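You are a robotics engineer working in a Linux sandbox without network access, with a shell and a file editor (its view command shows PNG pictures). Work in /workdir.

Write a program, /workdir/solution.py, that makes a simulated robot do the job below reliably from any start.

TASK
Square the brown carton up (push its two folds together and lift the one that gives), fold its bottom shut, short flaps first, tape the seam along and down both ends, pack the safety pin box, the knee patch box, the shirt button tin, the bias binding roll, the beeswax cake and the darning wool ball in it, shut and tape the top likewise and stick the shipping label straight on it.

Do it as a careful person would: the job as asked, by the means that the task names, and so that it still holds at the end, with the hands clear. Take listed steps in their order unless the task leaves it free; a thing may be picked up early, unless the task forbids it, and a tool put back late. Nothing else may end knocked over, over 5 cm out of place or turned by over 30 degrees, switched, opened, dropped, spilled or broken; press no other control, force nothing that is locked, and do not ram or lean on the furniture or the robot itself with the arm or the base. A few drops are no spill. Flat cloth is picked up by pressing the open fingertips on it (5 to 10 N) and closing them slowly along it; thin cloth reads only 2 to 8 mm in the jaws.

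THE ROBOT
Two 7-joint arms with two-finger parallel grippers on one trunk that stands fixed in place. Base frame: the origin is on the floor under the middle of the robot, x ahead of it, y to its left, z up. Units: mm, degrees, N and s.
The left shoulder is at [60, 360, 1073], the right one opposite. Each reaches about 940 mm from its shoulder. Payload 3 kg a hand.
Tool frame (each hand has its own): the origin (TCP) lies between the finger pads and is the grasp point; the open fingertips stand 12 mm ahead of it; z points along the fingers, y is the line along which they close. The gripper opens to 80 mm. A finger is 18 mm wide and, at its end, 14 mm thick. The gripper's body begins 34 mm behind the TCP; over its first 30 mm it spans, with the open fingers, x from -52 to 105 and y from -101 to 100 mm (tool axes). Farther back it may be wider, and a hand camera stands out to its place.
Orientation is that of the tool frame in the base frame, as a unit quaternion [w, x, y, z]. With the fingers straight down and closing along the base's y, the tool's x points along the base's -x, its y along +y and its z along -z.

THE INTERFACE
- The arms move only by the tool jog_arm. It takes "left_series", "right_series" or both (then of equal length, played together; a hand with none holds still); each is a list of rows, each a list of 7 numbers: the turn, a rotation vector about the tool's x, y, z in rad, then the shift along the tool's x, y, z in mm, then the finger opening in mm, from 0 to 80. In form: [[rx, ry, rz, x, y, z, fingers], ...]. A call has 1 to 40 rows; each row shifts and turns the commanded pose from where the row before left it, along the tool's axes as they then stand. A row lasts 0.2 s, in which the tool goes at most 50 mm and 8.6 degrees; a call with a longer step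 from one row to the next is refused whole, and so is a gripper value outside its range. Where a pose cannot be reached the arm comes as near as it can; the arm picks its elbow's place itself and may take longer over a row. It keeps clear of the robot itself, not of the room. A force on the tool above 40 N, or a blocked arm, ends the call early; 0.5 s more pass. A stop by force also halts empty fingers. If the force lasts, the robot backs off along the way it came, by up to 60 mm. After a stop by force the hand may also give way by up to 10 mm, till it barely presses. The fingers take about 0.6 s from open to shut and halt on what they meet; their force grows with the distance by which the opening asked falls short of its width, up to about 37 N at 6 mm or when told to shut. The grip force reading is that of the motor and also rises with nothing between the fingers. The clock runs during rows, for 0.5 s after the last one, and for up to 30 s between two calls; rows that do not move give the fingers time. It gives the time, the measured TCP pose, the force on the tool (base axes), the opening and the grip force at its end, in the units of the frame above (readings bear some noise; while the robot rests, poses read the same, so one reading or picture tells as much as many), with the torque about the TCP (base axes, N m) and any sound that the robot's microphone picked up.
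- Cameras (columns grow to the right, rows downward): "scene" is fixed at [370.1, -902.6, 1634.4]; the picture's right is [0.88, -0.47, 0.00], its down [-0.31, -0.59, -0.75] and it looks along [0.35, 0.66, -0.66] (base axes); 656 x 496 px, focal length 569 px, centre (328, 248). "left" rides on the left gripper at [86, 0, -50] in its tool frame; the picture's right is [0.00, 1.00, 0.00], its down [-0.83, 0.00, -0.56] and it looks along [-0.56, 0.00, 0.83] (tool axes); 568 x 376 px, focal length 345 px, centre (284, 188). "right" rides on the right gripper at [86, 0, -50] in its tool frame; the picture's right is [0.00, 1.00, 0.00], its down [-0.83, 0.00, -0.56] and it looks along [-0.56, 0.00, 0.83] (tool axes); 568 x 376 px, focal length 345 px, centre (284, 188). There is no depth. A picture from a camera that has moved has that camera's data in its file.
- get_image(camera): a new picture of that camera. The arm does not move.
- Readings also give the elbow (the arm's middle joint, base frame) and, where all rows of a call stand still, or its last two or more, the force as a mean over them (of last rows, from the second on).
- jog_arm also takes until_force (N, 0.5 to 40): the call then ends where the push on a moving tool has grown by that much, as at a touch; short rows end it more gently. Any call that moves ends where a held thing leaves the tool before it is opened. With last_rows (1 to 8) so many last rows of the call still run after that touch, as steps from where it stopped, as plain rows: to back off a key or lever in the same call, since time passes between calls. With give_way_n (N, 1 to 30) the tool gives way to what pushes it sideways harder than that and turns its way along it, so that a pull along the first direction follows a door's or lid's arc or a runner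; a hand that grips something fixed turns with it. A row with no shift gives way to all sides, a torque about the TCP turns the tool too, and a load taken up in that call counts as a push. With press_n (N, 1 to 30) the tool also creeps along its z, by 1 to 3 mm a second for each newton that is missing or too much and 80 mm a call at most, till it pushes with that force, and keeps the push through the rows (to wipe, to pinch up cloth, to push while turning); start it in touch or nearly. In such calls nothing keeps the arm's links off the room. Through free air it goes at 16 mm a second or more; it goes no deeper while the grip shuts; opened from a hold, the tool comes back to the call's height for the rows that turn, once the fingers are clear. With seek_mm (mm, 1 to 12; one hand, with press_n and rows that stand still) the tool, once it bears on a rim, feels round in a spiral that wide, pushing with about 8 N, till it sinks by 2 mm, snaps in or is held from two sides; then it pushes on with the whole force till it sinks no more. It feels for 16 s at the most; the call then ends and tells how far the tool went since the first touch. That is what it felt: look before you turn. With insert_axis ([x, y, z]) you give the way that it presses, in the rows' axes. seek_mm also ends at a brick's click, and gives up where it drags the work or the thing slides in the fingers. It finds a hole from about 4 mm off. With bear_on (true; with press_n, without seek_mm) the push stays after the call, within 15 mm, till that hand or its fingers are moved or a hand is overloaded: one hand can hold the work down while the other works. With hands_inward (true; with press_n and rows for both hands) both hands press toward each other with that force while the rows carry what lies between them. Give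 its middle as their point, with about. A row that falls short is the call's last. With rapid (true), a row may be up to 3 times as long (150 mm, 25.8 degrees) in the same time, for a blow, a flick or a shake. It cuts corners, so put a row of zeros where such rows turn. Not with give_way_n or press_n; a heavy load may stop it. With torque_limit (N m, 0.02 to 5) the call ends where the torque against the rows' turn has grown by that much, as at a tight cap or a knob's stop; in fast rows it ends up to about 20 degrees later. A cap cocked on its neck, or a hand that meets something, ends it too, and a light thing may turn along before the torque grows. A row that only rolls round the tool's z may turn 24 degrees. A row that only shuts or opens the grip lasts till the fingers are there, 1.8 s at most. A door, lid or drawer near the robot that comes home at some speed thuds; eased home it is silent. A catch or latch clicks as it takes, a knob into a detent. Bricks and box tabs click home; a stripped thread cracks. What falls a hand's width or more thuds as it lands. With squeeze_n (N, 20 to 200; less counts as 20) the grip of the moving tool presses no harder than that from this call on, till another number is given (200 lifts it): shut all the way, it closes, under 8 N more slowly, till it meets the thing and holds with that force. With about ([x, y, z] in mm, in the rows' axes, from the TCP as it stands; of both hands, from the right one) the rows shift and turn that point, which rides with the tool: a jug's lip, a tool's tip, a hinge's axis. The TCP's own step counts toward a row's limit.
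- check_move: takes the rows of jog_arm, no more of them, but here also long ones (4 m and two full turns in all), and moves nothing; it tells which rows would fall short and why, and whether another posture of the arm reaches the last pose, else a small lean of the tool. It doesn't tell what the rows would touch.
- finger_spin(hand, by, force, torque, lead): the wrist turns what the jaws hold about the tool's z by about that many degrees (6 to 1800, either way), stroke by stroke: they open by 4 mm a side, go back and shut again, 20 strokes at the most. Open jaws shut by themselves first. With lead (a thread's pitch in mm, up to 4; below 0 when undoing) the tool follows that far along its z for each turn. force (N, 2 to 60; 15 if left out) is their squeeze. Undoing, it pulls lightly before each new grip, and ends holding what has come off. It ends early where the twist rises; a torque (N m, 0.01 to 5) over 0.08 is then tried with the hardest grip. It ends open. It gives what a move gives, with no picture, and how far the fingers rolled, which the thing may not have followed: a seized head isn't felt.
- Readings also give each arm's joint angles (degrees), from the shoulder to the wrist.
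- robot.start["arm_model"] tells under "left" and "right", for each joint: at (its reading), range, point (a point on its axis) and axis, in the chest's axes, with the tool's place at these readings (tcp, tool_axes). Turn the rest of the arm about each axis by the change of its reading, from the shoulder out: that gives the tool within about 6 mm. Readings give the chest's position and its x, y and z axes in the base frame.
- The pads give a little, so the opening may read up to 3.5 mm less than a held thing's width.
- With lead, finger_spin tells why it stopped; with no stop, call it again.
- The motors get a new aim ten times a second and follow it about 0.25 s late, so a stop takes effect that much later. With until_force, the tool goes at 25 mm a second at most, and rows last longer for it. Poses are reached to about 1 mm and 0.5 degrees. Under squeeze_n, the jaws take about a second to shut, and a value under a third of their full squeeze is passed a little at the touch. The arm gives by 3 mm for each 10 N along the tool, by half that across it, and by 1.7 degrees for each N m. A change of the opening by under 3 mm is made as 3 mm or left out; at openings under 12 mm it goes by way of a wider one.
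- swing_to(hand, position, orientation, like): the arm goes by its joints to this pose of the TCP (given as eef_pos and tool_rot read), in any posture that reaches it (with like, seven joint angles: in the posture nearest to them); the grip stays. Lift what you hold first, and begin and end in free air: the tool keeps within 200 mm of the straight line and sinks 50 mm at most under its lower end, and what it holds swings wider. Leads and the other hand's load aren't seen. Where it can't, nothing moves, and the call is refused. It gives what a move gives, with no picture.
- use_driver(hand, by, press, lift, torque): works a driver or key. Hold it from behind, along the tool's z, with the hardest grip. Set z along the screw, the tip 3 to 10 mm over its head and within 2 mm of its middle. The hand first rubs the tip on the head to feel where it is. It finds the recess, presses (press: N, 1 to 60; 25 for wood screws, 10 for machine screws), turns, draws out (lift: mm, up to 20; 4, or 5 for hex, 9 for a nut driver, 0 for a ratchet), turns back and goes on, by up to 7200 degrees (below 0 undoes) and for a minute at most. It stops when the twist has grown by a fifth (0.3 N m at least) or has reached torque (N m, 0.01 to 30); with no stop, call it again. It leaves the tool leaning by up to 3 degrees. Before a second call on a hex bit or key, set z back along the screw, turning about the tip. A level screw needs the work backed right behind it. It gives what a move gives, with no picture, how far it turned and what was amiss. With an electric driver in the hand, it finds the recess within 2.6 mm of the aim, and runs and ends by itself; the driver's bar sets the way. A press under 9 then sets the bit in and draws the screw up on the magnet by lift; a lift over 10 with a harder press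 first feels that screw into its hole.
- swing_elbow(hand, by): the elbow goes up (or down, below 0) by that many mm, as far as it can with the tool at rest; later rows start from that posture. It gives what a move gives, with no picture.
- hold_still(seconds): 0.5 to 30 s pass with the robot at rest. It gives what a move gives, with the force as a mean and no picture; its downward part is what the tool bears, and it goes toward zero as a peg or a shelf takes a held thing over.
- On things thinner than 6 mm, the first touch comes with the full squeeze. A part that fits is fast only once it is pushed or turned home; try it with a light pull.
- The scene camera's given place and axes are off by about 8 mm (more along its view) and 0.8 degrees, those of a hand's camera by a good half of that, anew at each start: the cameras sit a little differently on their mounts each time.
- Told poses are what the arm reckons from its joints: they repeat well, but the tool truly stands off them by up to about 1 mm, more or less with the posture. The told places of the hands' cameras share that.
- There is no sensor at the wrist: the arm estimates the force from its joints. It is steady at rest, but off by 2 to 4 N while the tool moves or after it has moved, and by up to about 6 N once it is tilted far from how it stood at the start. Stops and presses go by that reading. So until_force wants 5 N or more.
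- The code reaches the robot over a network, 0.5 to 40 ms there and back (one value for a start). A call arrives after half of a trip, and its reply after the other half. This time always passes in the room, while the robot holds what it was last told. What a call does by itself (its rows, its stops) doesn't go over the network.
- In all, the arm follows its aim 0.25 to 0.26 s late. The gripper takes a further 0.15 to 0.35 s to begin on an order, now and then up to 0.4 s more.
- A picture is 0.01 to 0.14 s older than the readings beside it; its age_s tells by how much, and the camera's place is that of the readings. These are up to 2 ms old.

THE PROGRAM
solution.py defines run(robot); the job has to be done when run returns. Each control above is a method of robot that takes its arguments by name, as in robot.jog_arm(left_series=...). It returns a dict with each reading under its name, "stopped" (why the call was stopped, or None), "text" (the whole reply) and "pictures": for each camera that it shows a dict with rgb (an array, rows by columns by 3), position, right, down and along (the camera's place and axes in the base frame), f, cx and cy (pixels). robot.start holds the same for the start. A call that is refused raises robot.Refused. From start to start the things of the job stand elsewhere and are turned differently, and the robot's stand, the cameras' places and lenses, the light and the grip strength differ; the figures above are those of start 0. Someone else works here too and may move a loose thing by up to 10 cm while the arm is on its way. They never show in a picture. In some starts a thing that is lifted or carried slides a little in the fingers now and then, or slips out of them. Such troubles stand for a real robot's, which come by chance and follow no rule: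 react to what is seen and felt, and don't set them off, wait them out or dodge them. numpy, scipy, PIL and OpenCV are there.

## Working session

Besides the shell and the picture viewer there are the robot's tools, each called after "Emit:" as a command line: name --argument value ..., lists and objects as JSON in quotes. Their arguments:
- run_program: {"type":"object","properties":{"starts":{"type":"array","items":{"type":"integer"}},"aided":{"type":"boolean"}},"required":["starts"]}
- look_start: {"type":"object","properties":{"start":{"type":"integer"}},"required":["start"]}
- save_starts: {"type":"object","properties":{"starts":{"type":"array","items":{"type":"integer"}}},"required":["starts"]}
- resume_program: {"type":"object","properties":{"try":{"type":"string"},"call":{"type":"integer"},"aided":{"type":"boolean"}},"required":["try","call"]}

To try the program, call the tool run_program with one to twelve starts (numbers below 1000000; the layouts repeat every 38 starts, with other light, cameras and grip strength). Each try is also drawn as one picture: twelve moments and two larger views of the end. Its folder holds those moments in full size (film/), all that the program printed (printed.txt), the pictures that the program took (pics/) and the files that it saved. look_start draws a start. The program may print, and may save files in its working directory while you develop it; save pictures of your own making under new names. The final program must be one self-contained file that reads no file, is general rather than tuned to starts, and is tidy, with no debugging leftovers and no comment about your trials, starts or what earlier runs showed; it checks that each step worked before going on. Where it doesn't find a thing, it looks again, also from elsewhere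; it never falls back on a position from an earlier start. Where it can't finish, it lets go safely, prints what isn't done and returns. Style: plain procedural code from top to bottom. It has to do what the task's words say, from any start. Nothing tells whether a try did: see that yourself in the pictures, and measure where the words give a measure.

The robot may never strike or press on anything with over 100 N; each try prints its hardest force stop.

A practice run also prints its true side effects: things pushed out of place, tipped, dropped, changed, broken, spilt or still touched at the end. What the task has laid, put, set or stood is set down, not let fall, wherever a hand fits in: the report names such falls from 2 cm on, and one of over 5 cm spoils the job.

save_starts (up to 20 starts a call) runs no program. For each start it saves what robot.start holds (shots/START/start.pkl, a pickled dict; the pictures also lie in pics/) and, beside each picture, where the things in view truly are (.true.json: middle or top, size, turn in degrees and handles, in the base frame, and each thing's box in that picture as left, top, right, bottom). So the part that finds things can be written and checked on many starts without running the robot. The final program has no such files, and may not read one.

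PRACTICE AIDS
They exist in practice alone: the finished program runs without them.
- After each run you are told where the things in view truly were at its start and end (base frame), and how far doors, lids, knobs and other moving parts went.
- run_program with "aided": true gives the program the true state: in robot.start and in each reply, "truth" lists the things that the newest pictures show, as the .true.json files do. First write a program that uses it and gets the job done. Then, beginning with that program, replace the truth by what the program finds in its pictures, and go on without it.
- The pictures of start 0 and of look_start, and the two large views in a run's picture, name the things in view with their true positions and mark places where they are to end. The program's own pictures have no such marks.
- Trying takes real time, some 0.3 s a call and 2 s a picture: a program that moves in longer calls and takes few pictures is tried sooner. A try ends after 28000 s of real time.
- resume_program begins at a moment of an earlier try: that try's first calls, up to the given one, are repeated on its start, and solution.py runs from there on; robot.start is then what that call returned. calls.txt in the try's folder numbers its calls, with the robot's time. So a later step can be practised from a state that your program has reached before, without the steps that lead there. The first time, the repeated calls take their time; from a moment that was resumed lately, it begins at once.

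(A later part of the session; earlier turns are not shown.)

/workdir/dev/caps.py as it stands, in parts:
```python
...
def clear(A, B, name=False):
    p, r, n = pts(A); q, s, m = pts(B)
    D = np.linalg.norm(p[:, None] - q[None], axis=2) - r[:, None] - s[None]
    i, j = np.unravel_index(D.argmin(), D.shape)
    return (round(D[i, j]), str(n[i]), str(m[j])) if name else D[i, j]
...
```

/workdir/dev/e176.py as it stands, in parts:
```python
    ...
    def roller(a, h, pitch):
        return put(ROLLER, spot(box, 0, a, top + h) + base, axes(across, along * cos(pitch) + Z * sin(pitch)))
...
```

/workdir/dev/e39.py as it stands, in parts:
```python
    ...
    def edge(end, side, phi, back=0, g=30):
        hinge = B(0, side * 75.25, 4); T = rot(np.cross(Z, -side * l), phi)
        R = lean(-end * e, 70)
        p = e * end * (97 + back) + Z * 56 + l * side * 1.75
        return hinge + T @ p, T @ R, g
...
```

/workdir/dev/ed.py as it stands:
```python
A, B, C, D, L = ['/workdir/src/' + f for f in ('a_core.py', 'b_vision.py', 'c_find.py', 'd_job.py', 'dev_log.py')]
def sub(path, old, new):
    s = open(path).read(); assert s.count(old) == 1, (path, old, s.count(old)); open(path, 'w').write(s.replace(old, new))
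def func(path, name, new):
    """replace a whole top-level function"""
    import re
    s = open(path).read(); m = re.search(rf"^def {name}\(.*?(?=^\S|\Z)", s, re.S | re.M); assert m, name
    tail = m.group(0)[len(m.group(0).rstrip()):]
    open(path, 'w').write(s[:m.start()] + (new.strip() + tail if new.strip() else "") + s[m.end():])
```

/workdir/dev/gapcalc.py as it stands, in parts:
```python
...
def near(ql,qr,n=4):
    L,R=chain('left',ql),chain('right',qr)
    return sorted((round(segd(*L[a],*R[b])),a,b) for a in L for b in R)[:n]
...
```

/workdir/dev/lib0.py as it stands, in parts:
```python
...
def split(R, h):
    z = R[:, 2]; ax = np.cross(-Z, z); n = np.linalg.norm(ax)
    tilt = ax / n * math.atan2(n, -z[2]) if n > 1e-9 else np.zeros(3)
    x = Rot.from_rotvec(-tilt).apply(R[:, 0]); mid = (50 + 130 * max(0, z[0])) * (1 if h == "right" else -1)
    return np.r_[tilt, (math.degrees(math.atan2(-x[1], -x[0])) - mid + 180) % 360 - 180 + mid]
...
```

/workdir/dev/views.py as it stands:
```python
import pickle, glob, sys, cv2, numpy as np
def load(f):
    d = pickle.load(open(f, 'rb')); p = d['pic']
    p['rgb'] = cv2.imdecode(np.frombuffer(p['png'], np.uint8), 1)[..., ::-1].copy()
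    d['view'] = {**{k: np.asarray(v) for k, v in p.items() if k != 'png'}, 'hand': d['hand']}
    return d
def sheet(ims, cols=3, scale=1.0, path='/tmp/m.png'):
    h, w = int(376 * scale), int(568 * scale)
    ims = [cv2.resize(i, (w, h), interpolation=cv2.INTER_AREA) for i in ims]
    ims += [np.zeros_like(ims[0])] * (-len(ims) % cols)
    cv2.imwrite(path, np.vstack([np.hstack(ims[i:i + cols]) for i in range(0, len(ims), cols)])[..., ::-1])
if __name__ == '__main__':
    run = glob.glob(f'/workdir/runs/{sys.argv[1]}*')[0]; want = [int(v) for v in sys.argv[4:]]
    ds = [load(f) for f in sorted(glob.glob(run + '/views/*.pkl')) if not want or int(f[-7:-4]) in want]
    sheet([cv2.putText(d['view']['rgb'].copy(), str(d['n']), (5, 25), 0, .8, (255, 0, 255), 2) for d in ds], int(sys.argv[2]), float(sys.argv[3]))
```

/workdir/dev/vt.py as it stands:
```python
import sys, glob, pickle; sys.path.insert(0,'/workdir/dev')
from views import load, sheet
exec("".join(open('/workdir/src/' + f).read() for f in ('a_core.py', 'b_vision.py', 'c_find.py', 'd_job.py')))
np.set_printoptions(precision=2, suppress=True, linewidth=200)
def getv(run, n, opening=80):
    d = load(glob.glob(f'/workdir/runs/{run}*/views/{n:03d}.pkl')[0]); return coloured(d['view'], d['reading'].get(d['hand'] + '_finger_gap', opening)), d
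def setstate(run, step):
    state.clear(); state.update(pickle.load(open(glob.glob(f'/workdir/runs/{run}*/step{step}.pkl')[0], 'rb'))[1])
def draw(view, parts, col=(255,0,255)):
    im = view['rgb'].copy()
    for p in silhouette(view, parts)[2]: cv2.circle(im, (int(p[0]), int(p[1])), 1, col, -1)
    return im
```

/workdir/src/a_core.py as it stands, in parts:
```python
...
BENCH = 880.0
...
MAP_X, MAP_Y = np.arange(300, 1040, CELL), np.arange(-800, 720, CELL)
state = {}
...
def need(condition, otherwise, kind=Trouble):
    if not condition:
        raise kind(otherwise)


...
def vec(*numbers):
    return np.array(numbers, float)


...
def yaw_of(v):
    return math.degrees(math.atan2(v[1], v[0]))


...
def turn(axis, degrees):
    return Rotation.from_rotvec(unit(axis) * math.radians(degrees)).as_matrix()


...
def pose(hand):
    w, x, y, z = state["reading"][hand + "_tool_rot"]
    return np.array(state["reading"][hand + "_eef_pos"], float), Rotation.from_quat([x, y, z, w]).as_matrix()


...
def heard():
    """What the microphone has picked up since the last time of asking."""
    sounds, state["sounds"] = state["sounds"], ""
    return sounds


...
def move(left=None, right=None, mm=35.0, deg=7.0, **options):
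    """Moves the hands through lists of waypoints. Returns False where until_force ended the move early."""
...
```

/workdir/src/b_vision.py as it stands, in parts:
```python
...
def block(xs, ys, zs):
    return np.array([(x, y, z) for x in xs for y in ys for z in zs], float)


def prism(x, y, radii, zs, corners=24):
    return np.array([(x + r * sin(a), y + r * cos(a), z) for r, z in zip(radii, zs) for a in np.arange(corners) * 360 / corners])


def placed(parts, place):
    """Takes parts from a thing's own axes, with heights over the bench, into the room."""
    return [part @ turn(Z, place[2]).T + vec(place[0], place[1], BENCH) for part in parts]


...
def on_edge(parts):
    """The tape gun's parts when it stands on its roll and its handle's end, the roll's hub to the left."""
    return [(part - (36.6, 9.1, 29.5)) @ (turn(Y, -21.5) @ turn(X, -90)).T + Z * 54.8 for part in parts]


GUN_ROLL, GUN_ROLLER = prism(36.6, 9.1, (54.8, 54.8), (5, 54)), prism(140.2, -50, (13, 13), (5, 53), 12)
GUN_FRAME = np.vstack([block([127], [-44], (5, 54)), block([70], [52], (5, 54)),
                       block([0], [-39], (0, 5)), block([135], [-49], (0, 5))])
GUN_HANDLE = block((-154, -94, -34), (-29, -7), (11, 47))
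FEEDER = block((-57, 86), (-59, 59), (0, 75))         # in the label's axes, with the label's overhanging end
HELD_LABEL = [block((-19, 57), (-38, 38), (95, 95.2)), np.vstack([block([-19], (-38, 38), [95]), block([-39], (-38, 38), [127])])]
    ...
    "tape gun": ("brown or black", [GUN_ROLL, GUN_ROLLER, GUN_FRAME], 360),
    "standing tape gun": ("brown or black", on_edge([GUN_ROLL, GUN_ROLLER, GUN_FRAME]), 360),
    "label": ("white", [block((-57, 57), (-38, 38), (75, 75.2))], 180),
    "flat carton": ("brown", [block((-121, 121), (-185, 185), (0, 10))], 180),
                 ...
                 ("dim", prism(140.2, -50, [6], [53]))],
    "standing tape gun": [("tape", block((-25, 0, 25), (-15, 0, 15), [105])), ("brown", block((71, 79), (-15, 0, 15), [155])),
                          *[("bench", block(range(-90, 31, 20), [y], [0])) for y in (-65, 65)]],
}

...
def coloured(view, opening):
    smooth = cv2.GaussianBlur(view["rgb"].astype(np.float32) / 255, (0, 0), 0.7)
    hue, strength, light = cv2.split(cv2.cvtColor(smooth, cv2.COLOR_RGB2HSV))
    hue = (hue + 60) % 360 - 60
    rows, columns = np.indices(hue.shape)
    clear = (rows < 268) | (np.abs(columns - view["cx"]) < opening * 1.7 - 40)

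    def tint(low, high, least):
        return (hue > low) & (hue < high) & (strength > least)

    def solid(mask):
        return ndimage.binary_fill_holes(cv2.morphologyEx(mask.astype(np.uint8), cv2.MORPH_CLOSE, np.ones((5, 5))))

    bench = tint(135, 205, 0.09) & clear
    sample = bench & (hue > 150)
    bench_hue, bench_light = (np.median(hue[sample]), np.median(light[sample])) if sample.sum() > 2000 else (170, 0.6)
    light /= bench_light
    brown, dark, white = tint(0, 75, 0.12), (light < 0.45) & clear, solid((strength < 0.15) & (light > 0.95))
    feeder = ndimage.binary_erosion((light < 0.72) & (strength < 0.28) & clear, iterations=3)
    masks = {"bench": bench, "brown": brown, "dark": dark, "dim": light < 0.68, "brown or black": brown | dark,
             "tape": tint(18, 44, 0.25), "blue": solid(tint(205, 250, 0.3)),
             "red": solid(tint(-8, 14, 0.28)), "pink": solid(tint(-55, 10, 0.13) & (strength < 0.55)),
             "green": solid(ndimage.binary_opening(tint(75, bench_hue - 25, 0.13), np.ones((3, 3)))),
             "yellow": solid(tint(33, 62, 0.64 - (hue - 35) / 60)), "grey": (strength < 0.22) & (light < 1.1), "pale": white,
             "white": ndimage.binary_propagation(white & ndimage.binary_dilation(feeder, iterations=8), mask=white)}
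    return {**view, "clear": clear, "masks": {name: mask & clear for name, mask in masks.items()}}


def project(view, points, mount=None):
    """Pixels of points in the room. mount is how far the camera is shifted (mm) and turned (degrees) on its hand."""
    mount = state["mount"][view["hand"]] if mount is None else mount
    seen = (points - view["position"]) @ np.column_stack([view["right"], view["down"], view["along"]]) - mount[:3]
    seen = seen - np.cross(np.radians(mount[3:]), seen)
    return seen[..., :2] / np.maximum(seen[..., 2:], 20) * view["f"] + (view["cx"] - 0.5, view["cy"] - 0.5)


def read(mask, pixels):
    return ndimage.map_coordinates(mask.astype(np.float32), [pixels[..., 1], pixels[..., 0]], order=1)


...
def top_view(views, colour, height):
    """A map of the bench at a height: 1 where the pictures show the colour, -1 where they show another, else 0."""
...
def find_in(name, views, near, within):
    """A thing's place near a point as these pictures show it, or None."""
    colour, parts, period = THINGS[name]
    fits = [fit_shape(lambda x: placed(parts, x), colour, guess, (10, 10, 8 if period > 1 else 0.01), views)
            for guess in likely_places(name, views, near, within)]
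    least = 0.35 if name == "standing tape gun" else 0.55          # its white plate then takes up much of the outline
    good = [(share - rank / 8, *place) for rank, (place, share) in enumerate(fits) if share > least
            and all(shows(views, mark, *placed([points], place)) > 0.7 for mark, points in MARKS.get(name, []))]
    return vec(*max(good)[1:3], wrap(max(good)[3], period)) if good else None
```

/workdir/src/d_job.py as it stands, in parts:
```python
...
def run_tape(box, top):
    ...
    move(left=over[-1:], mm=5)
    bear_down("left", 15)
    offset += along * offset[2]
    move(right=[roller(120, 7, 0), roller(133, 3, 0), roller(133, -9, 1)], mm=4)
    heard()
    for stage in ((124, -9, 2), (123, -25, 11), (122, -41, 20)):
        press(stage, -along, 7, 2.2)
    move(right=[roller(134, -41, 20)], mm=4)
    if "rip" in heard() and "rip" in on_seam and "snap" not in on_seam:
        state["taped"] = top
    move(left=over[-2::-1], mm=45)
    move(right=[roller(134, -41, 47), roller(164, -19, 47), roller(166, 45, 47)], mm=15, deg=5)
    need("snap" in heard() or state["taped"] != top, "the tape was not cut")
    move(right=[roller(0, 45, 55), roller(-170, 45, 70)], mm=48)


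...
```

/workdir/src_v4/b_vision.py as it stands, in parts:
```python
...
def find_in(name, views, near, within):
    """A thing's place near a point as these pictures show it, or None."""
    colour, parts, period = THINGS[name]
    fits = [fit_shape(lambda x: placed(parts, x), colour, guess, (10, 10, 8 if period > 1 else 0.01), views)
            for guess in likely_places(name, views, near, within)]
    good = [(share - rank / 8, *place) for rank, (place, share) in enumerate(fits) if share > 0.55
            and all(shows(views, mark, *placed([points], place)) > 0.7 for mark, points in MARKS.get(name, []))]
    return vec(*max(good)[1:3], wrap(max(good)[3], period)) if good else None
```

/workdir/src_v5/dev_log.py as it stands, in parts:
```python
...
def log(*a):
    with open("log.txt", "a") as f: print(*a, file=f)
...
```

View /tmp/m.png

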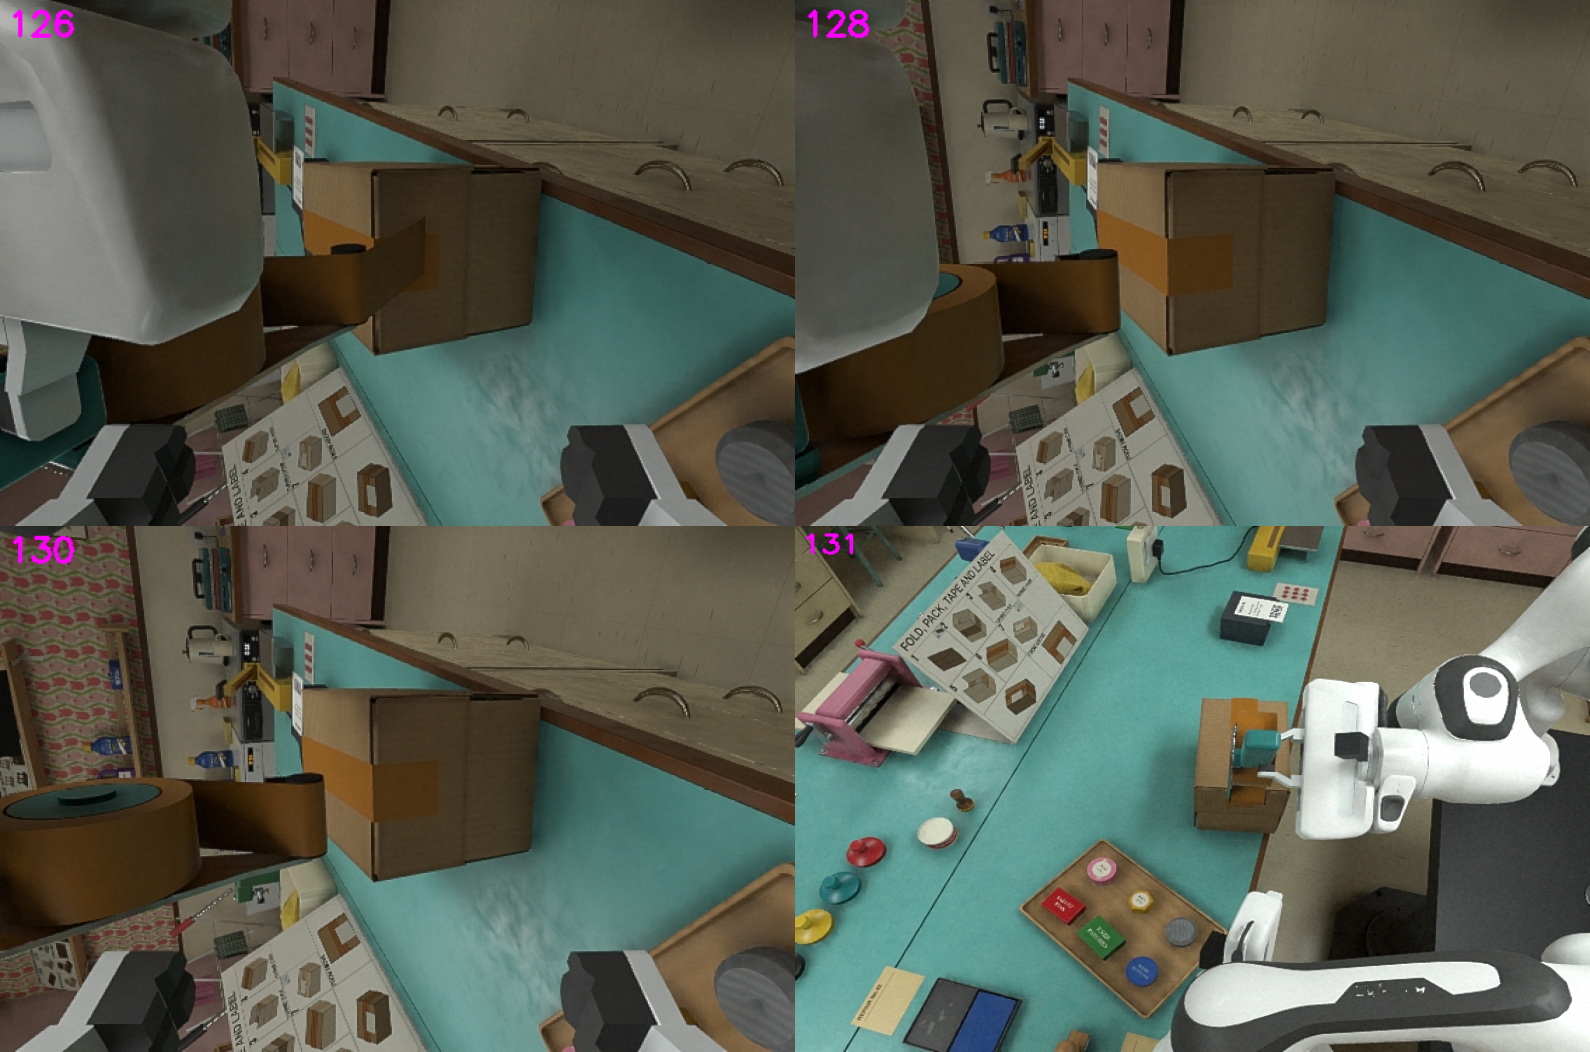

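```bash
cd /workdir && python3 - <<'P'
import sys; sys.path.insert(0,'dev')
from ed import *
sub(D, '''    if "rip" in heard() and "rip" in on_seam and "snap" not in on_seam:
        state["taped"] = top
    move(left=over[-2::-1], mm=45)
    move(right=[roller(134, -41, 47), roller(164, -19, 47), roller(166, 45, 47)], mm=15, deg=5)
    need("snap" in heard() or state["taped"] != top, "the tape was not cut")
''', '''    at_end = heard()
    if "rip" in at_end and "rip" in on_seam and "snap" not in on_seam:
        state["taped"] = top
    move(left=over[-2::-1], mm=45)
    move(right=[roller(134, -41, 47), roller(164, -19, 47)], mm=15, deg=5)
    for h in (45, 75, 105):
        move(right=[roller(166, h, 47)], mm=15)
        if "snap" in heard():
            break
    else:
        need("snap" in at_end or state["taped"] != top, "the tape was not cut")
''')
P
cat > dev/teal.py <<'P'
import vt, glob, pickle, numpy as np, cv2
from vt import *
for run in sorted(glob.glob('/workdir/runs/111_*') + glob.glob('/workdir/runs/109_*')):
    run = run.split('/')[-1]; setstate(run + '/', 1) if 0 else None
    state.clear(); state.update(pickle.load(open(f'/workdir/runs/{run}/step1.pkl','rb'))[1]); gun = state['tape gun']
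    out = []
    for f in sorted(glob.glob(f'/workdir/runs/{run}/views/*.pkl'))[2:6]:
        d = load(f); v = coloured(d['view'], 80)
        hsv = cv2.cvtColor(cv2.GaussianBlur(v['rgb'].astype(np.float32)/255,(0,0),.7), cv2.COLOR_RGB2HSV)
        def at(P):
            px = project(v, placed([P], gun)[0]); ok = read(v['clear'], px) > .9
            return np.array([np.median(read(hsv[..., k], px[ok])) for k in range(3)]) if ok.sum() > 3 else None
        h = at(block(range(-140,-50,5), (-22,-18,-14), [47])); hub = at(prism(36.6,9.1,[26],[54])); t = at(prism(36.6,9.1,[46],[54]))
        if h is None or hub is None: continue
        b = np.median(hsv[v['masks']['bench']], axis=0)
        out = f"bench {b[0]:.0f} {b[1]:.2f} {b[2]:.2f} | handle {h[0]-b[0]:+.0f} {h[1]:.2f} {h[2]/b[2]:.2f} | hub {hub[0]-b[0]:+.0f} {hub[1]:.2f} {hub[2]/b[2]:.2f} | tape {t[0]:.0f} {t[1]:.2f} {t[2]/b[2]:.2f}"
    print(run, out)
P
cd dev && python3 teal.py
```

```text
109_start102 bench 178 0.39 0.76 | handle +3 0.59 0.78 | hub +3 0.60 0.78 | tape 35 0.70 0.90
109_start103 bench 176 0.40 0.64 | handle +3 0.58 0.75 | hub +3 0.64 0.72 | tape 35 0.75 0.88
109_start104 bench 178 0.42 0.71 | handle +3 0.59 0.79 | hub +3 0.59 0.79 | tape 35 0.68 0.91
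109_start105 bench 166 0.37 0.64 | handle +5 0.40 0.89 | hub +6 0.50 0.82 | tape 32 0.69 1.01
109_start109 bench 174 0.39 0.67 | handle +4 0.47 0.81 | hub +4 0.37 0.96 | tape 31 0.36 1.14
109_start113 bench 169 0.38 0.67 | handle +5 0.41 0.94 | hub +3 0.27 1.06 | tape 28 0.32 1.37
109_start148 bench 166 0.37 0.63 | handle +7 0.48 0.89 | hub +7 0.57 0.69 | tape 31 0.77 0.93
109_start77 bench 175 0.41 0.60 | handle +4 0.57 0.75 | hub +3 0.60 0.70 | tape 33 0.75 0.88
109_start81 bench 176 0.38 0.63 | handle +4 0.51 0.77 | hub +3 0.60 0.69 | tape 32 0.75 0.89
109_start84 bench 170 0.38 0.81 | handle +3 0.32 0.99 | hub +5 0.48 0.86 | tape 33 0.64 1.03
109_start87 bench 172 0.39 0.68 | handle +5 0.40 0.96 | hub +5 0.52 0.85 | tape 33 0.65 1.01
109_start94 bench 165 0.36 0.64 | handle +6 0.41 0.88 | hub +6 0.44 0.82 | tape 29 0.62 1.03
111_start152 bench 169 0.36 0.53 | handle +6 0.54 0.75 | hub +6 0.55 0.75 | tape 30 0.76 0.99
111_start154 bench 160 0.33 0.72 | handle +7 0.43 0.76 | hub +2 0.28 0.88 | tape 29 0.43 1.16
111_start155 bench 162 0.35 0.62 | handle +6 0.37 0.95 | hub +8 0.51 0.82 | tape 31 0.72 1.07
111_start158 bench 178 0.39 0.61 | handle +3 0.43 0.94 | hub +3 0.53 0.84 | tape 33 0.66 0.98
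111_start161 bench 167 0.37 0.63 | handle +5 0.47 0.83 | hub +7 0.57 0.73 | tape 32 0.74 0.94
111_start168 bench 167 0.36 0.61 | handle +6 0.50 0.78 | hub +6 0.57 0.71 | tape 32 0.76 0.91
111_start172 bench 162 0.35 0.66 | handle +8 0.54 0.74 | hub +8 0.58 0.69 | tape 33 0.77 0.89
111_start173 bench 170 0.37 0.61 | handle +5 0.54 0.80 | hub +5 0.56 0.78 | tape 32 0.73 0.97
111_start174 bench 171 0.34 0.68 | handle +6 0.50 0.83 | hub +5 0.53 0.72 | tape 31 0.73 0.93
111_start176 bench 171 0.40 0.58 | handle +5 0.63 0.75 | hub +5 0.59 0.76 | tape 32 0.76 0.97
111_start183 bench 167 0.34 0.69 | handle +7 0.49 0.82 | hub +7 0.52 0.76 | tape 31 0.73 0.99
111_start189 bench 169 0.38 0.59 | handle +6 0.58 0.79 | hub +6 0.59 0.83 | tape 34 0.74 1.01
```

```bash
cd /workdir && python3 - <<'P'
import sys; sys.path.insert(0,'dev')
from views import *
import cv2, glob
ims=[]
for run,ns in (('107_start61',(135,137,151,153)),):
    for n in ns:
        ims.append(load(f'/workdir/runs/{run}/views/{n:03d}.pkl')['view']['rgb'])
for f in sorted(glob.glob('/workdir/runs/111_start154/views/*.pkl')):
    d=load(f)
    if 'has_moved' in d['who'][0] and d['hand']=='right' and len(ims)<6: ims.append(d['view']['rgb'])
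sheet(ims,3,1.1)
P
grep -h "left the tool" -l runs/*/log.txt
```

```text
runs/080_start1/log.txt
runs/081_start1/log.txt
runs/082_start1/log.txt
runs/083_start33/log.txt
runs/083_start5/log.txt
runs/088_start27/log.txt
runs/091_start27/log.txt
runs/093_start57/log.txt
runs/093_start63/log.txt
runs/093_start68/log.txt
runs/106_start61/log.txt
runs/107_start61/log.txt
runs/108_start61/log.txt
runs/109_start103/log.txt
runs/109_start81/log.txt
runs/111_start154/log.txt
runs/111_start172/log.txt
```

View /tmp/m.png

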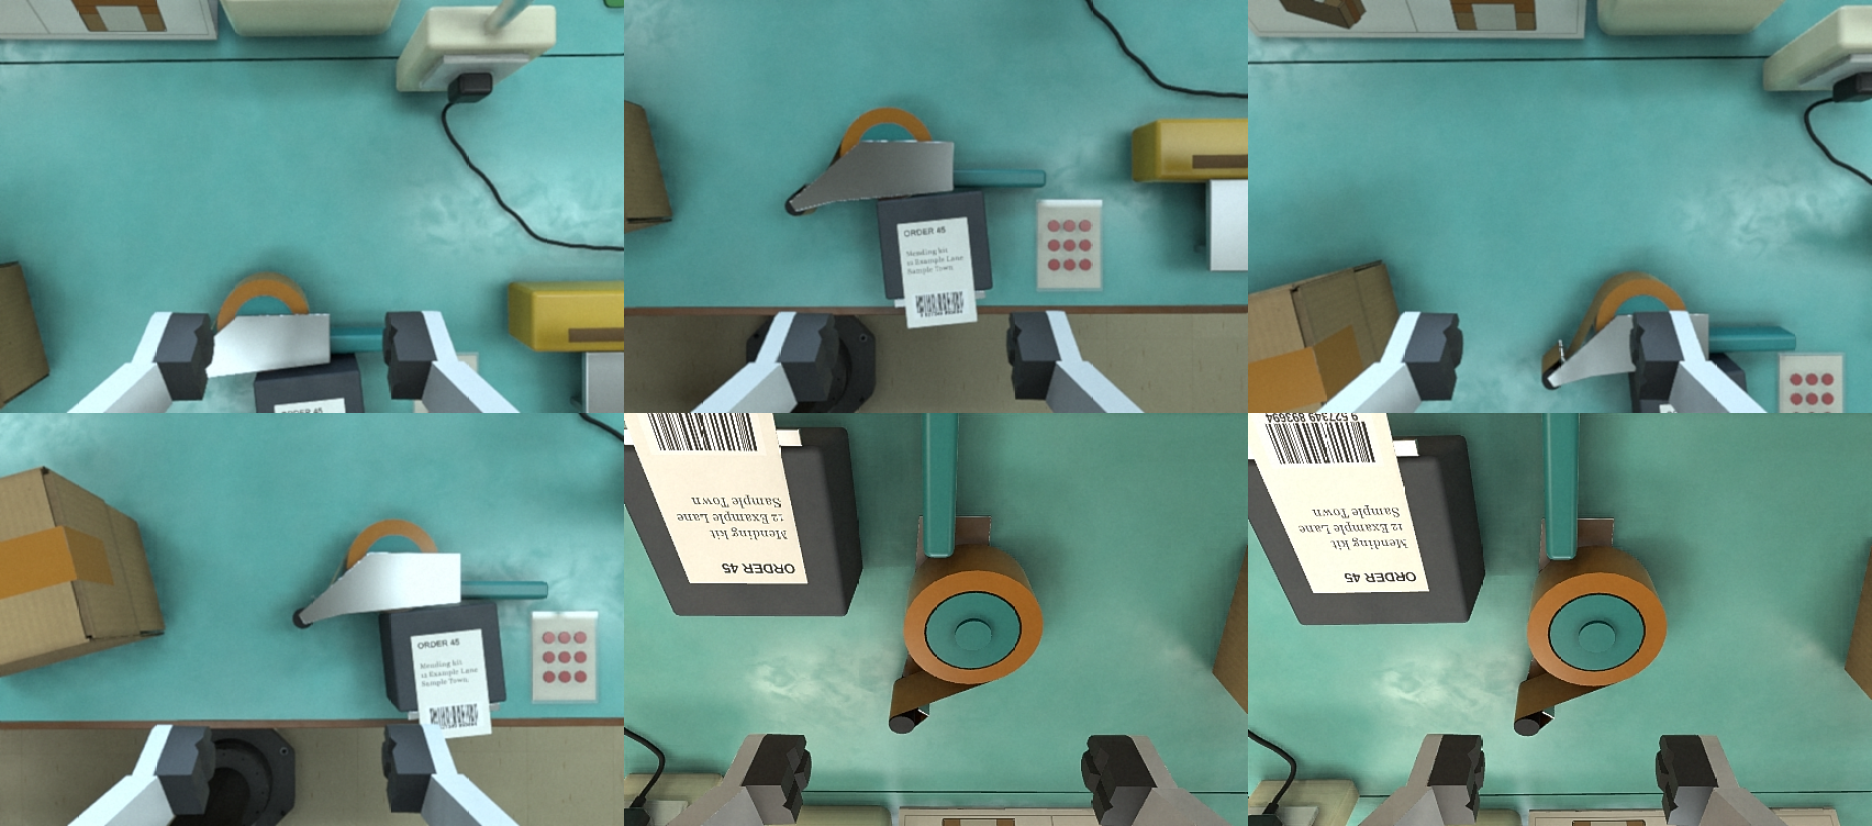

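```bash
cd /workdir && cat > dev/g6.py <<'P'
GUN_PLATE = np.array([(x, y, z) for x, y in ((-52, -34), (-52, 24), (68, 24), (143, -46), (136, -56), (66, -39)) for z in (0, 5)])
GUN_STRAND = np.vstack([block([127], [-44], (5, 54)), block([83], [38], (5, 54)), block([123], [-48], (5, 54))])
GUN_LOOKS = [("metal", GUN_PLATE), ("teal", prism(36.6, 9.1, [38], [5])), ("teal", GUN_HANDLE), ("tape", GUN_ROLL),
             ("tape", GUN_STRAND), ("tape", GUN_ROLLER), ("teal", prism(36.6, 9.1, [38], [54])), ("dark", prism(140.2, -50, [13], [54], 12))]
GUN_MIDDLE = vec(36.6, 9.1, 29.5)


def gun_gains(view):
    """For each pixel, how well it suits each part of the gun; the first layer stands for no part."""
    masks = {name: view["masks"][name][::2, ::2] * 1.0 for name in ("tape", "bench", "teal", "dark")}
    gains = {"tape": 2 * masks["tape"] - 1, "dark": 2 * masks["dark"] - 1, "teal": masks["teal"] + masks["bench"] - 1,
             "metal": 0.5 - masks["bench"] - 1.5 * masks["tape"]}
    return np.array([0 * masks["tape"]] + [gains[colour] for colour, _ in GUN_LOOKS]) * view["clear"][::2, ::2]


def gun_picture(view, p, R):
    """Which part each pixel of a half-size picture shows with the gun's middle at p and its axes at R."""
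    eye = (view["position"] - p) @ R + GUN_MIDDLE
    middles = np.array([part.mean(axis=0) for _, part in GUN_LOOKS])
    nearness = np.round(middles[:, 2] / 10) * np.sign(eye[2] - 29) - np.linalg.norm(middles - eye, axis=1) / 1000
    pixels = np.split(np.round(project(view, (np.vstack([part for _, part in GUN_LOOKS]) - GUN_MIDDLE) @ R.T + p) * 4).astype(np.int32),
                      np.cumsum([len(part) for _, part in GUN_LOOKS]))
    picture = np.zeros(view["clear"][::2, ::2].shape, np.uint8)
    for i in np.argsort(nearness):
        cv2.fillConvexPoly(picture, cv2.convexHull(pixels[i]), int(i) + 1, shift=3)
    return picture


def gun_score(views, p, R):
    total = 0
    for view in views:
        picture = gun_picture(view, p, R)
        rows, columns = np.nonzero(picture)
        total += view["gains"][picture[rows, columns], rows, columns].sum() * np.sum((view["position"] - p) ** 2)
    return total / len(views) / (views[0]["f"] / 2) ** 2


def climb(views, p, R, steps):
    best = gun_score(views, p, R)
    for step in steps:
        for _ in range(8):
            before = best
            for axis, way in itertools.product((X, Y, Z), (step, -step)):
                for other in ((p + axis * way, R), (p, R @ turn(axis, way))):
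                    score = gun_score(views, *other)
                    if score > best:
                        best, (p, R) = score, other
            if best == before:
                break
    return best, p, R


def fit_gun(views, near):
    for view in views:
        view["gains"] = gun_gains(view)
    chart = ndimage.gaussian_filter(np.maximum(top_view(views, "tape", 45), 0), 8)
    chart[np.hypot(MAP_X[:, None] - near[0], MAP_Y - near[1]) > 350] = 0
    peaks = sorted(np.argwhere((chart == ndimage.maximum_filter(chart, 25)) & (chart > 0.1)), key=lambda at: -chart[tuple(at)])[:3]
    guesses = [(vec(MAP_X[i], MAP_Y[j], BENCH + height), turn(Z, yaw) @ turn(X, roll) @ turn(Z, pitch))
               for i, j in peaks for yaw in range(0, 360, 15)
               for roll, pitch, height in ((0, 0, 30), (180, 0, 30), (-90, -21, 55), (90, 7, 60))]
    guesses.sort(key=lambda guess: -gun_score(views, *guess))
    rough = max((climb(views, *guess, (12, 6)) for guess in guesses[:10]), key=lambda fit: fit[0])
    return climb(views, *rough[1:], (4, 2, 1))
P
cat > dev/g6t.py <<'P'
import vt, time, sys
from vt import *
src = open('/workdir/dev/g6.py').read(); exec(src, vt.__dict__); from vt import *
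def more(v):
    hue, s, l = cv2.split(cv2.cvtColor(cv2.GaussianBlur(v['rgb'].astype(np.float32)/255,(0,0),.7), cv2.COLOR_RGB2HSV))
    b = v['masks']['bench']; bh, bs = np.median(hue[b]), np.median(s[b])
    v['masks']['teal'] = b & (hue > bh + 1) & (s > bs + 0.12)
    v['masks']['tape'] = (hue > 15) & (hue < 40) & (s > 0.55) & v['clear']
    return v
CASES = [('111_start172', 4, (135,137)), ('111_start172', 4, (147,149)), ('111_start172', 4, (135,137,147,149)), ('111_start154', 13, (365,367)), ('111_start154', 13, (373,375)), ('111_start154', 13, (381,383)),
         ('107_start61', 4, (135,137)), ('107_start61', 4, (151,153))]
ims = []
for run, step, ns in CASES:
    setstate(run if run != '107_start61' else '093_start61', step); views = [more(getv(run, n)[0]) for n in ns]
    t = time.time(); sc, p, R = vt.fit_gun(views, vec(650, -350))
    o = p + R @ (vec(0, 0, 29) - vt.GUN_MIDDLE)
    print(run, ns, f"{sc:.0f} {time.time() - t:.1f}s origin", o.round(), 'yaw', round(yaw_of(R[:, 0])), 'up', R[2].round(2))
    for v in views[-2:]:
        pic = vt.gun_picture(v, p, R); im = v['rgb'].copy(); big = cv2.resize(pic, im.shape[1::-1], interpolation=cv2.INTER_NEAREST)
        im[cv2.morphologyEx(big, cv2.MORPH_GRADIENT, np.ones((2, 2))) > 0] = (255, 0, 255)
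        c = project(v, p[None])[0].astype(int); im = cv2.copyMakeBorder(im, 200, 200, 200, 200, 0)[c[1] + 200 - 100:c[1] + 200 + 100, c[0] + 200 - 151:c[0] + 200 + 151]; ims.append(im)
sheet(ims, 4, 0.85)
P
cd dev && python3 g6t.py
```

```text
111_start172 (135, 137) 2718 0.6s origin [612. -30. 932.] yaw -93 up [ 0.27 -0.96  0.02]
111_start172 (147, 149) 8471 0.9s origin [615.  40. 914.] yaw -87 up [ 0.18  0.94 -0.3 ]
111_start172 (135, 137, 147, 149) 5460 1.4s origin [588.  40. 938.] yaw -79 up [-0.48 -0.87  0.12]
111_start154 (365, 367) 9126 0.8s origin [ 683. -443.  918.] yaw 90 up [ 0.36 -0.93 -0.03]
111_start154 (373, 375) 10963 0.7s origin [ 683. -440.  916.] yaw 91 up [ 0.36 -0.93 -0.02]
111_start154 (381, 383) 10347 0.8s origin [ 750. -452.  914.] yaw 75 up [ 0.36 -0.93 -0.1 ]
107_start61 (135, 137) 893 1.0s origin [ 609. -422.  891.] yaw 87 up [ 0.17  0.08 -0.98]
107_start61 (151, 153) 3672 0.6s origin [632.  93. 990.] yaw -93 up [-0.29  0.93 -0.22]
```

View /tmp/m.png

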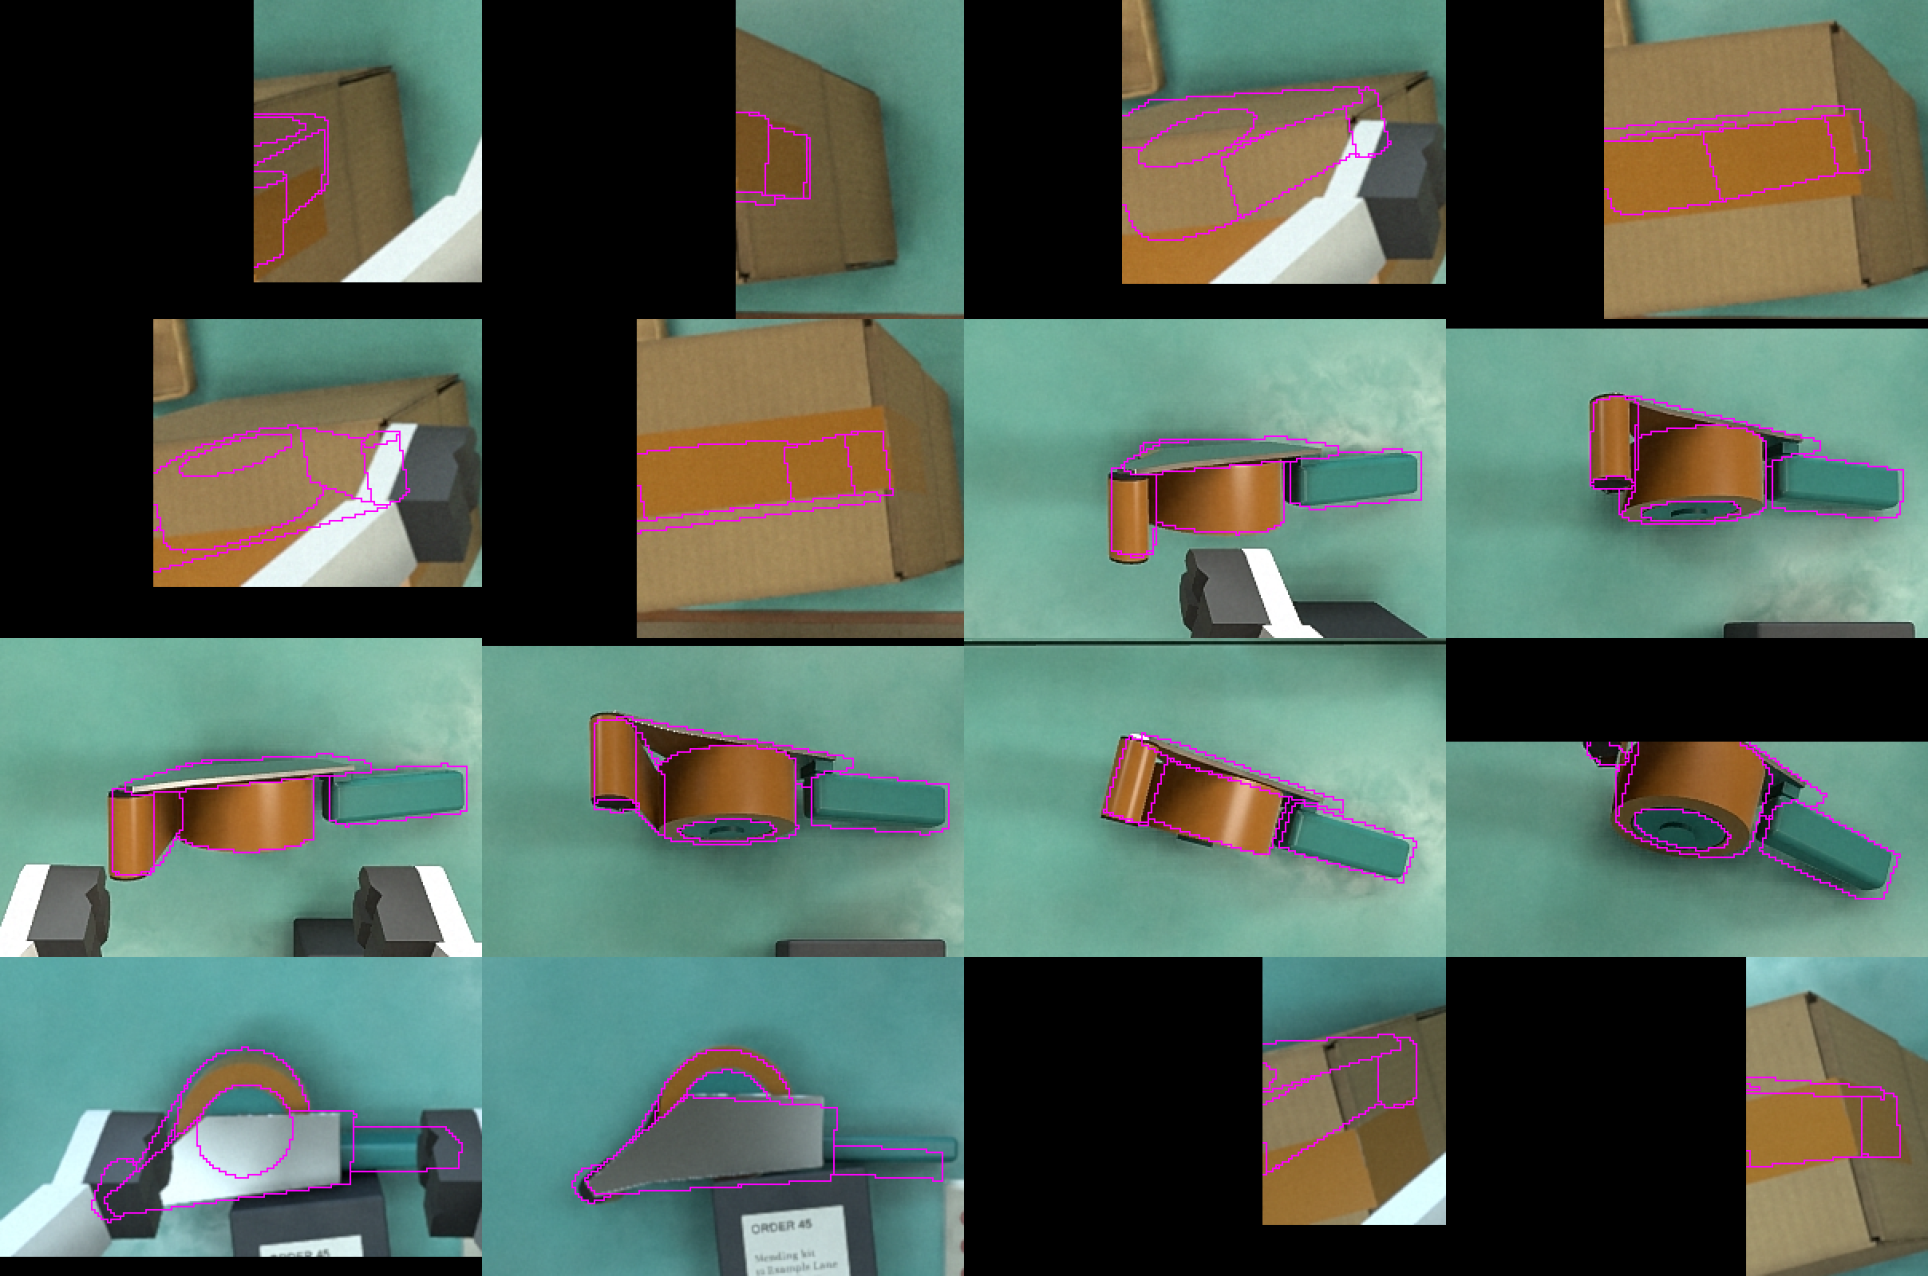

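```bash
cd /workdir && python3 - <<'P'
import sys, re; sys.path.insert(0,'dev')
from ed import *
func(B, "on_edge", "")
sub(B, '''    "standing tape gun": ("brown or black", on_edge([GUN_ROLL, GUN_ROLLER, GUN_FRAME]), 360),
''', '')
sub(B, '''    "standing tape gun": [("tape", block((-25, 0, 25), (-15, 0, 15), [105])), ("brown", block((71, 79), (-15, 0, 15), [155])),
                          *[("bench", block(range(-90, 31, 20), [y], [0])) for y in (-65, 65)]],
''', '')
sub(B, '''    least = 0.35 if name == "standing tape gun" else 0.55          # its white plate then takes up much of the outline
''', '')
sub(B, "if share > least", "if share > 0.55")
sub(B, '''"tape": tint(18, 44, 0.25), "blue"''', '''"tape": tint(15, 42, 0.3), "teal": bench & (strength > bench_strength + 0.12), "blue"''')
sub(B, '''    bench_hue, bench_light = (np.median(hue[sample]), np.median(light[sample])) if sample.sum() > 2000 else (170, 0.6)
''', '''    bench_hue, bench_strength, bench_light = (np.median([hue[sample], strength[sample], light[sample]], axis=1)
                                              if sample.sum() > 2000 else (170, 0.37, 0.6))
''')
sub(B, '''FEEDER = block(''', '''GUN_PLATE = np.vstack([block([x], [y], (0, 5)) for x, y in ((-42, -34), (-42, 24), (68, 24), (143, -46), (136, -56), (66, -39))])
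GUN_STRAND = np.vstack([block([x], [y], (5, 54)) for x, y in ((127, -44), (83, 38), (123, -48))])
GUN_MIDDLE = vec(36.6, 9.1, 29.5)
GUN_LOOKS = [   # the gun's parts with their colours and their layers, from the plate up
    ("metal", 0, GUN_PLATE), ("teal", 1, prism(36.6, 9.1, [38], [5])), ("dark", 1, prism(140.2, -50, [13], [5], 12)),
    ("teal", 2, GUN_HANDLE), ("tape", 2, GUN_ROLL), ("tape", 2, GUN_STRAND), ("tape", 2, GUN_ROLLER),
    ("teal", 3, prism(36.6, 9.1, [38], [54])), ("dark", 3, prism(140.2, -50, [13], [54], 12)),
]
FEEDER = block(''')
s = open(B).read()
s = s.rstrip() + '''


# ---------------------------------------------------------------- seeing the tape gun in any pose

def gun_evidence(view, carton):
    """Half-size maps of how well each pixel suits each part of the gun, and an edge. The carton's pixels count for nothing."""
    hidden = np.zeros(view["clear"].shape, np.uint8)
    cv2.fillConvexPoly(hidden, cv2.convexHull(project(view, carton).astype(np.int32)), 1)
    clear, tape, bench, teal, dark = (mask[::2, ::2] * 1.0 for mask in (
        view["clear"] & (hidden == 0), *[view["masks"][colour] for colour in ("tape", "bench", "teal", "dark")]))
    gains = {"tape": 2 * tape - 1, "dark": 2 * dark - 1, "teal": teal / 2 + bench - 1,
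             "metal": (1 - dark) / 2 - 0.8 * bench - 1.5 * tape}
    slopes = [ndimage.gaussian_gradient_magnitude(layer, 1.2)[::2, ::2] for layer in cv2.split(np.log(view["rgb"] + 20.0))]
    edges = np.minimum(np.max(slopes, axis=0) * 60, 2) - 0.6
    return {**view, "gains": clear * [0 * tape, *[gains[colour] for colour, *_ in GUN_LOOKS]], "edges": clear * edges}


def gun_picture(view, p, R):
    """Which part each pixel of a half-size picture shows, with the gun's middle at p and its axes at R."""
    eye = (view["position"] - p) @ R + GUN_MIDDLE
    nearness = [layer * np.sign(eye[2] - 29) - np.linalg.norm(part.mean(axis=0) - eye) / 2000 for _, layer, part in GUN_LOOKS]
    picture = np.zeros(view["edges"].shape, np.uint8)
    for i in np.argsort(nearness):
        pixels = project(view, (GUN_LOOKS[i][2] - GUN_MIDDLE) @ R.T + p)
        cv2.fillConvexPoly(picture, cv2.convexHull(np.round(pixels * 4).astype(np.int32)), int(i) + 1, shift=3)
    return picture


def gun_score(views, p, R):
    """How well the pictures agree with the gun in a pose."""
    total = 0
    for view in views:
        picture = gun_picture(view, p, R)
        border = cv2.dilate(picture, np.ones((2, 2))) > cv2.erode(picture, np.ones((2, 2)))
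        total += view["gains"][(picture[picture > 0], *np.nonzero(picture))].sum() + view["edges"][border].sum()
    return total / len(views)


def better_pose(views, p, R, steps):
    """Shifts and turns the gun's pose by ever smaller steps while that raises its score. Returns score and pose."""
    best = gun_score(views, p, R)
    for step in steps:
        before = -math.inf
        while best > before:
            before = best
            for axis, way in itertools.product((X, Y, Z), (step, -step)):
                for other in ((p + axis * way, R), (p, R @ turn(axis, way))):
                    score = gun_score(views, *other)
                    if score > best:
                        best, (p, R) = score, other
    return best, p, R


def fit_gun(views, carton, near, within):
    """The score and the pose of the gun near a point, tried on both its faces and on both its edges."""
    views = [gun_evidence(view, carton) for view in views]
    chart = ndimage.gaussian_filter(np.maximum(top_view(views, "tape", 45), 0), 8)
    chart[(np.hypot(MAP_X[:, None] - near[0], MAP_Y - near[1]) > within) | (MAP_X[:, None] < state["edge"])] = 0
    peaks = sorted(np.argwhere(chart == ndimage.maximum_filter(chart, 20)), key=lambda cell: -chart[tuple(cell)])[:4]
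    fits = []
    for roll, pitch, height in ((0, 0, 30), (180, 0, 30), (-90, -21, 55), (90, 7, 60)):
        guesses = [(vec(MAP_X[i], MAP_Y[j], BENCH + height), turn(Z, yaw) @ turn(X, roll) @ turn(Z, pitch))
                   for i, j in peaks for yaw in range(0, 360, 15)]
        fits += [better_pose(views, *guess, (12, 6)) for guess in sorted(guesses, key=lambda pose: -gun_score(views, *pose))[:4]]
    return max((better_pose(views, p, R, (4, 2, 1)) for _, p, R in sorted(fits, key=lambda fit: -fit[0])[:3]), key=lambda fit: fit[0])
'''
s = s.replace('''    clear, tape, bench, teal, dark = (mask[::2, ::2] * 1.0 for mask in (
        view["clear"] & (hidden == 0), *[view["masks"][colour] for colour in ("tape", "bench", "teal", "dark")]))
''', '''    masks = {colour: view["masks"][colour] & (hidden == 0) for colour in ("tape", "bench", "teal", "dark")}
    clear, tape, bench, teal, dark = (mask[::2, ::2] * 1.0 for mask in (view["clear"] & (hidden == 0), *masks.values()))
''').replace('''    return {**view, "gains": clear * [0 * tape, *[gains[colour] for colour, *_ in GUN_LOOKS]], "edges": clear * edges}''',
'''    return {**view, "masks": masks, "edges": clear * edges,
            "gains": clear * [0 * tape, *[gains[colour] for colour, *_ in GUN_LOOKS]]}''')
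open(B, "w").write(s)
P
cat > dev/g6t.py <<'P'
import vt, time, sys
from vt import *
CASES = [('111_start172', 4, (135,137)), ('111_start172', 4, (147,149)), ('111_start172', 4, (135,137,147,149)), ('111_start154', 13, (365,367)), ('111_start154', 13, (373,375)), ('111_start154', 13, (381,383)),
         ('107_start61', 4, (135,137)), ('107_start61', 4, (151,153))]
ims = []
for run, step, ns in CASES:
    setstate(run if run != '107_start61' else '093_start61', step); views = [getv(run, n)[0] for n in ns]
    carton = placed([block((-95, 95), (-128, 128), (0, (168 if step == 4 else 95) + 5))], state["box"])[0]
    t = time.time(); sc, p, R = vt.fit_gun(views, carton, vec(650, -350), 350)
    o = p + R @ (vec(0, 0, 29) - vt.GUN_MIDDLE)
    print(run, ns, f"{sc:.0f} {time.time() - t:.1f}s origin", o.round(), 'yaw', round(yaw_of(R[:, 0])), 'up', R[2].round(2))
    for v in views[-2:]:
        pic = vt.gun_picture(gun_evidence(v, carton), p, R); im = v['rgb'].copy(); big = cv2.resize(pic, im.shape[1::-1], interpolation=cv2.INTER_NEAREST)
        im[cv2.morphologyEx(big, cv2.MORPH_GRADIENT, np.ones((2, 2))) > 0] = (255, 0, 255)
        c = project(v, p[None])[0].astype(int); im = cv2.copyMakeBorder(im, 200, 200, 200, 200, 0)[c[1] + 200 - 100:c[1] + 200 + 100, c[0] + 200 - 151:c[0] + 200 + 151]; ims.append(im)
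sheet(ims, 4, 0.7)
P
cd dev && python3 g6t.py
```

```text
111_start172 (135, 137) 267 2.2s origin [ 533. -348.  890.] yaw 160 up [ 0.38  0.06 -0.92]
111_start172 (147, 149) 211 2.5s origin [504. -75. 913.] yaw 105 up [ 0.48 -0.87  0.  ]
111_start172 (135, 137, 147, 149) 150 5.0s origin [498.   3. 959.] yaw -105 up [-0.16  0.99  0.  ]
111_start154 (365, 367) 1597 2.6s origin [ 682. -444.  923.] yaw 90 up [ 0.33 -0.94 -0.01]
111_start154 (373, 375) 2093 2.8s origin [ 683. -439.  920.] yaw 91 up [ 0.37 -0.93 -0.02]
111_start154 (381, 383) 1940 2.8s origin [ 747. -447.  919.] yaw 76 up [ 0.37 -0.93 -0.04]
107_start61 (135, 137) 289 2.4s origin [ 616. -745.  857.] yaw -85 up [ 0.66 -0.03 -0.75]
107_start61 (151, 153) 0 1.1s origin [ 263. -809.  910.] yaw 0 up [0. 0. 1.]
```

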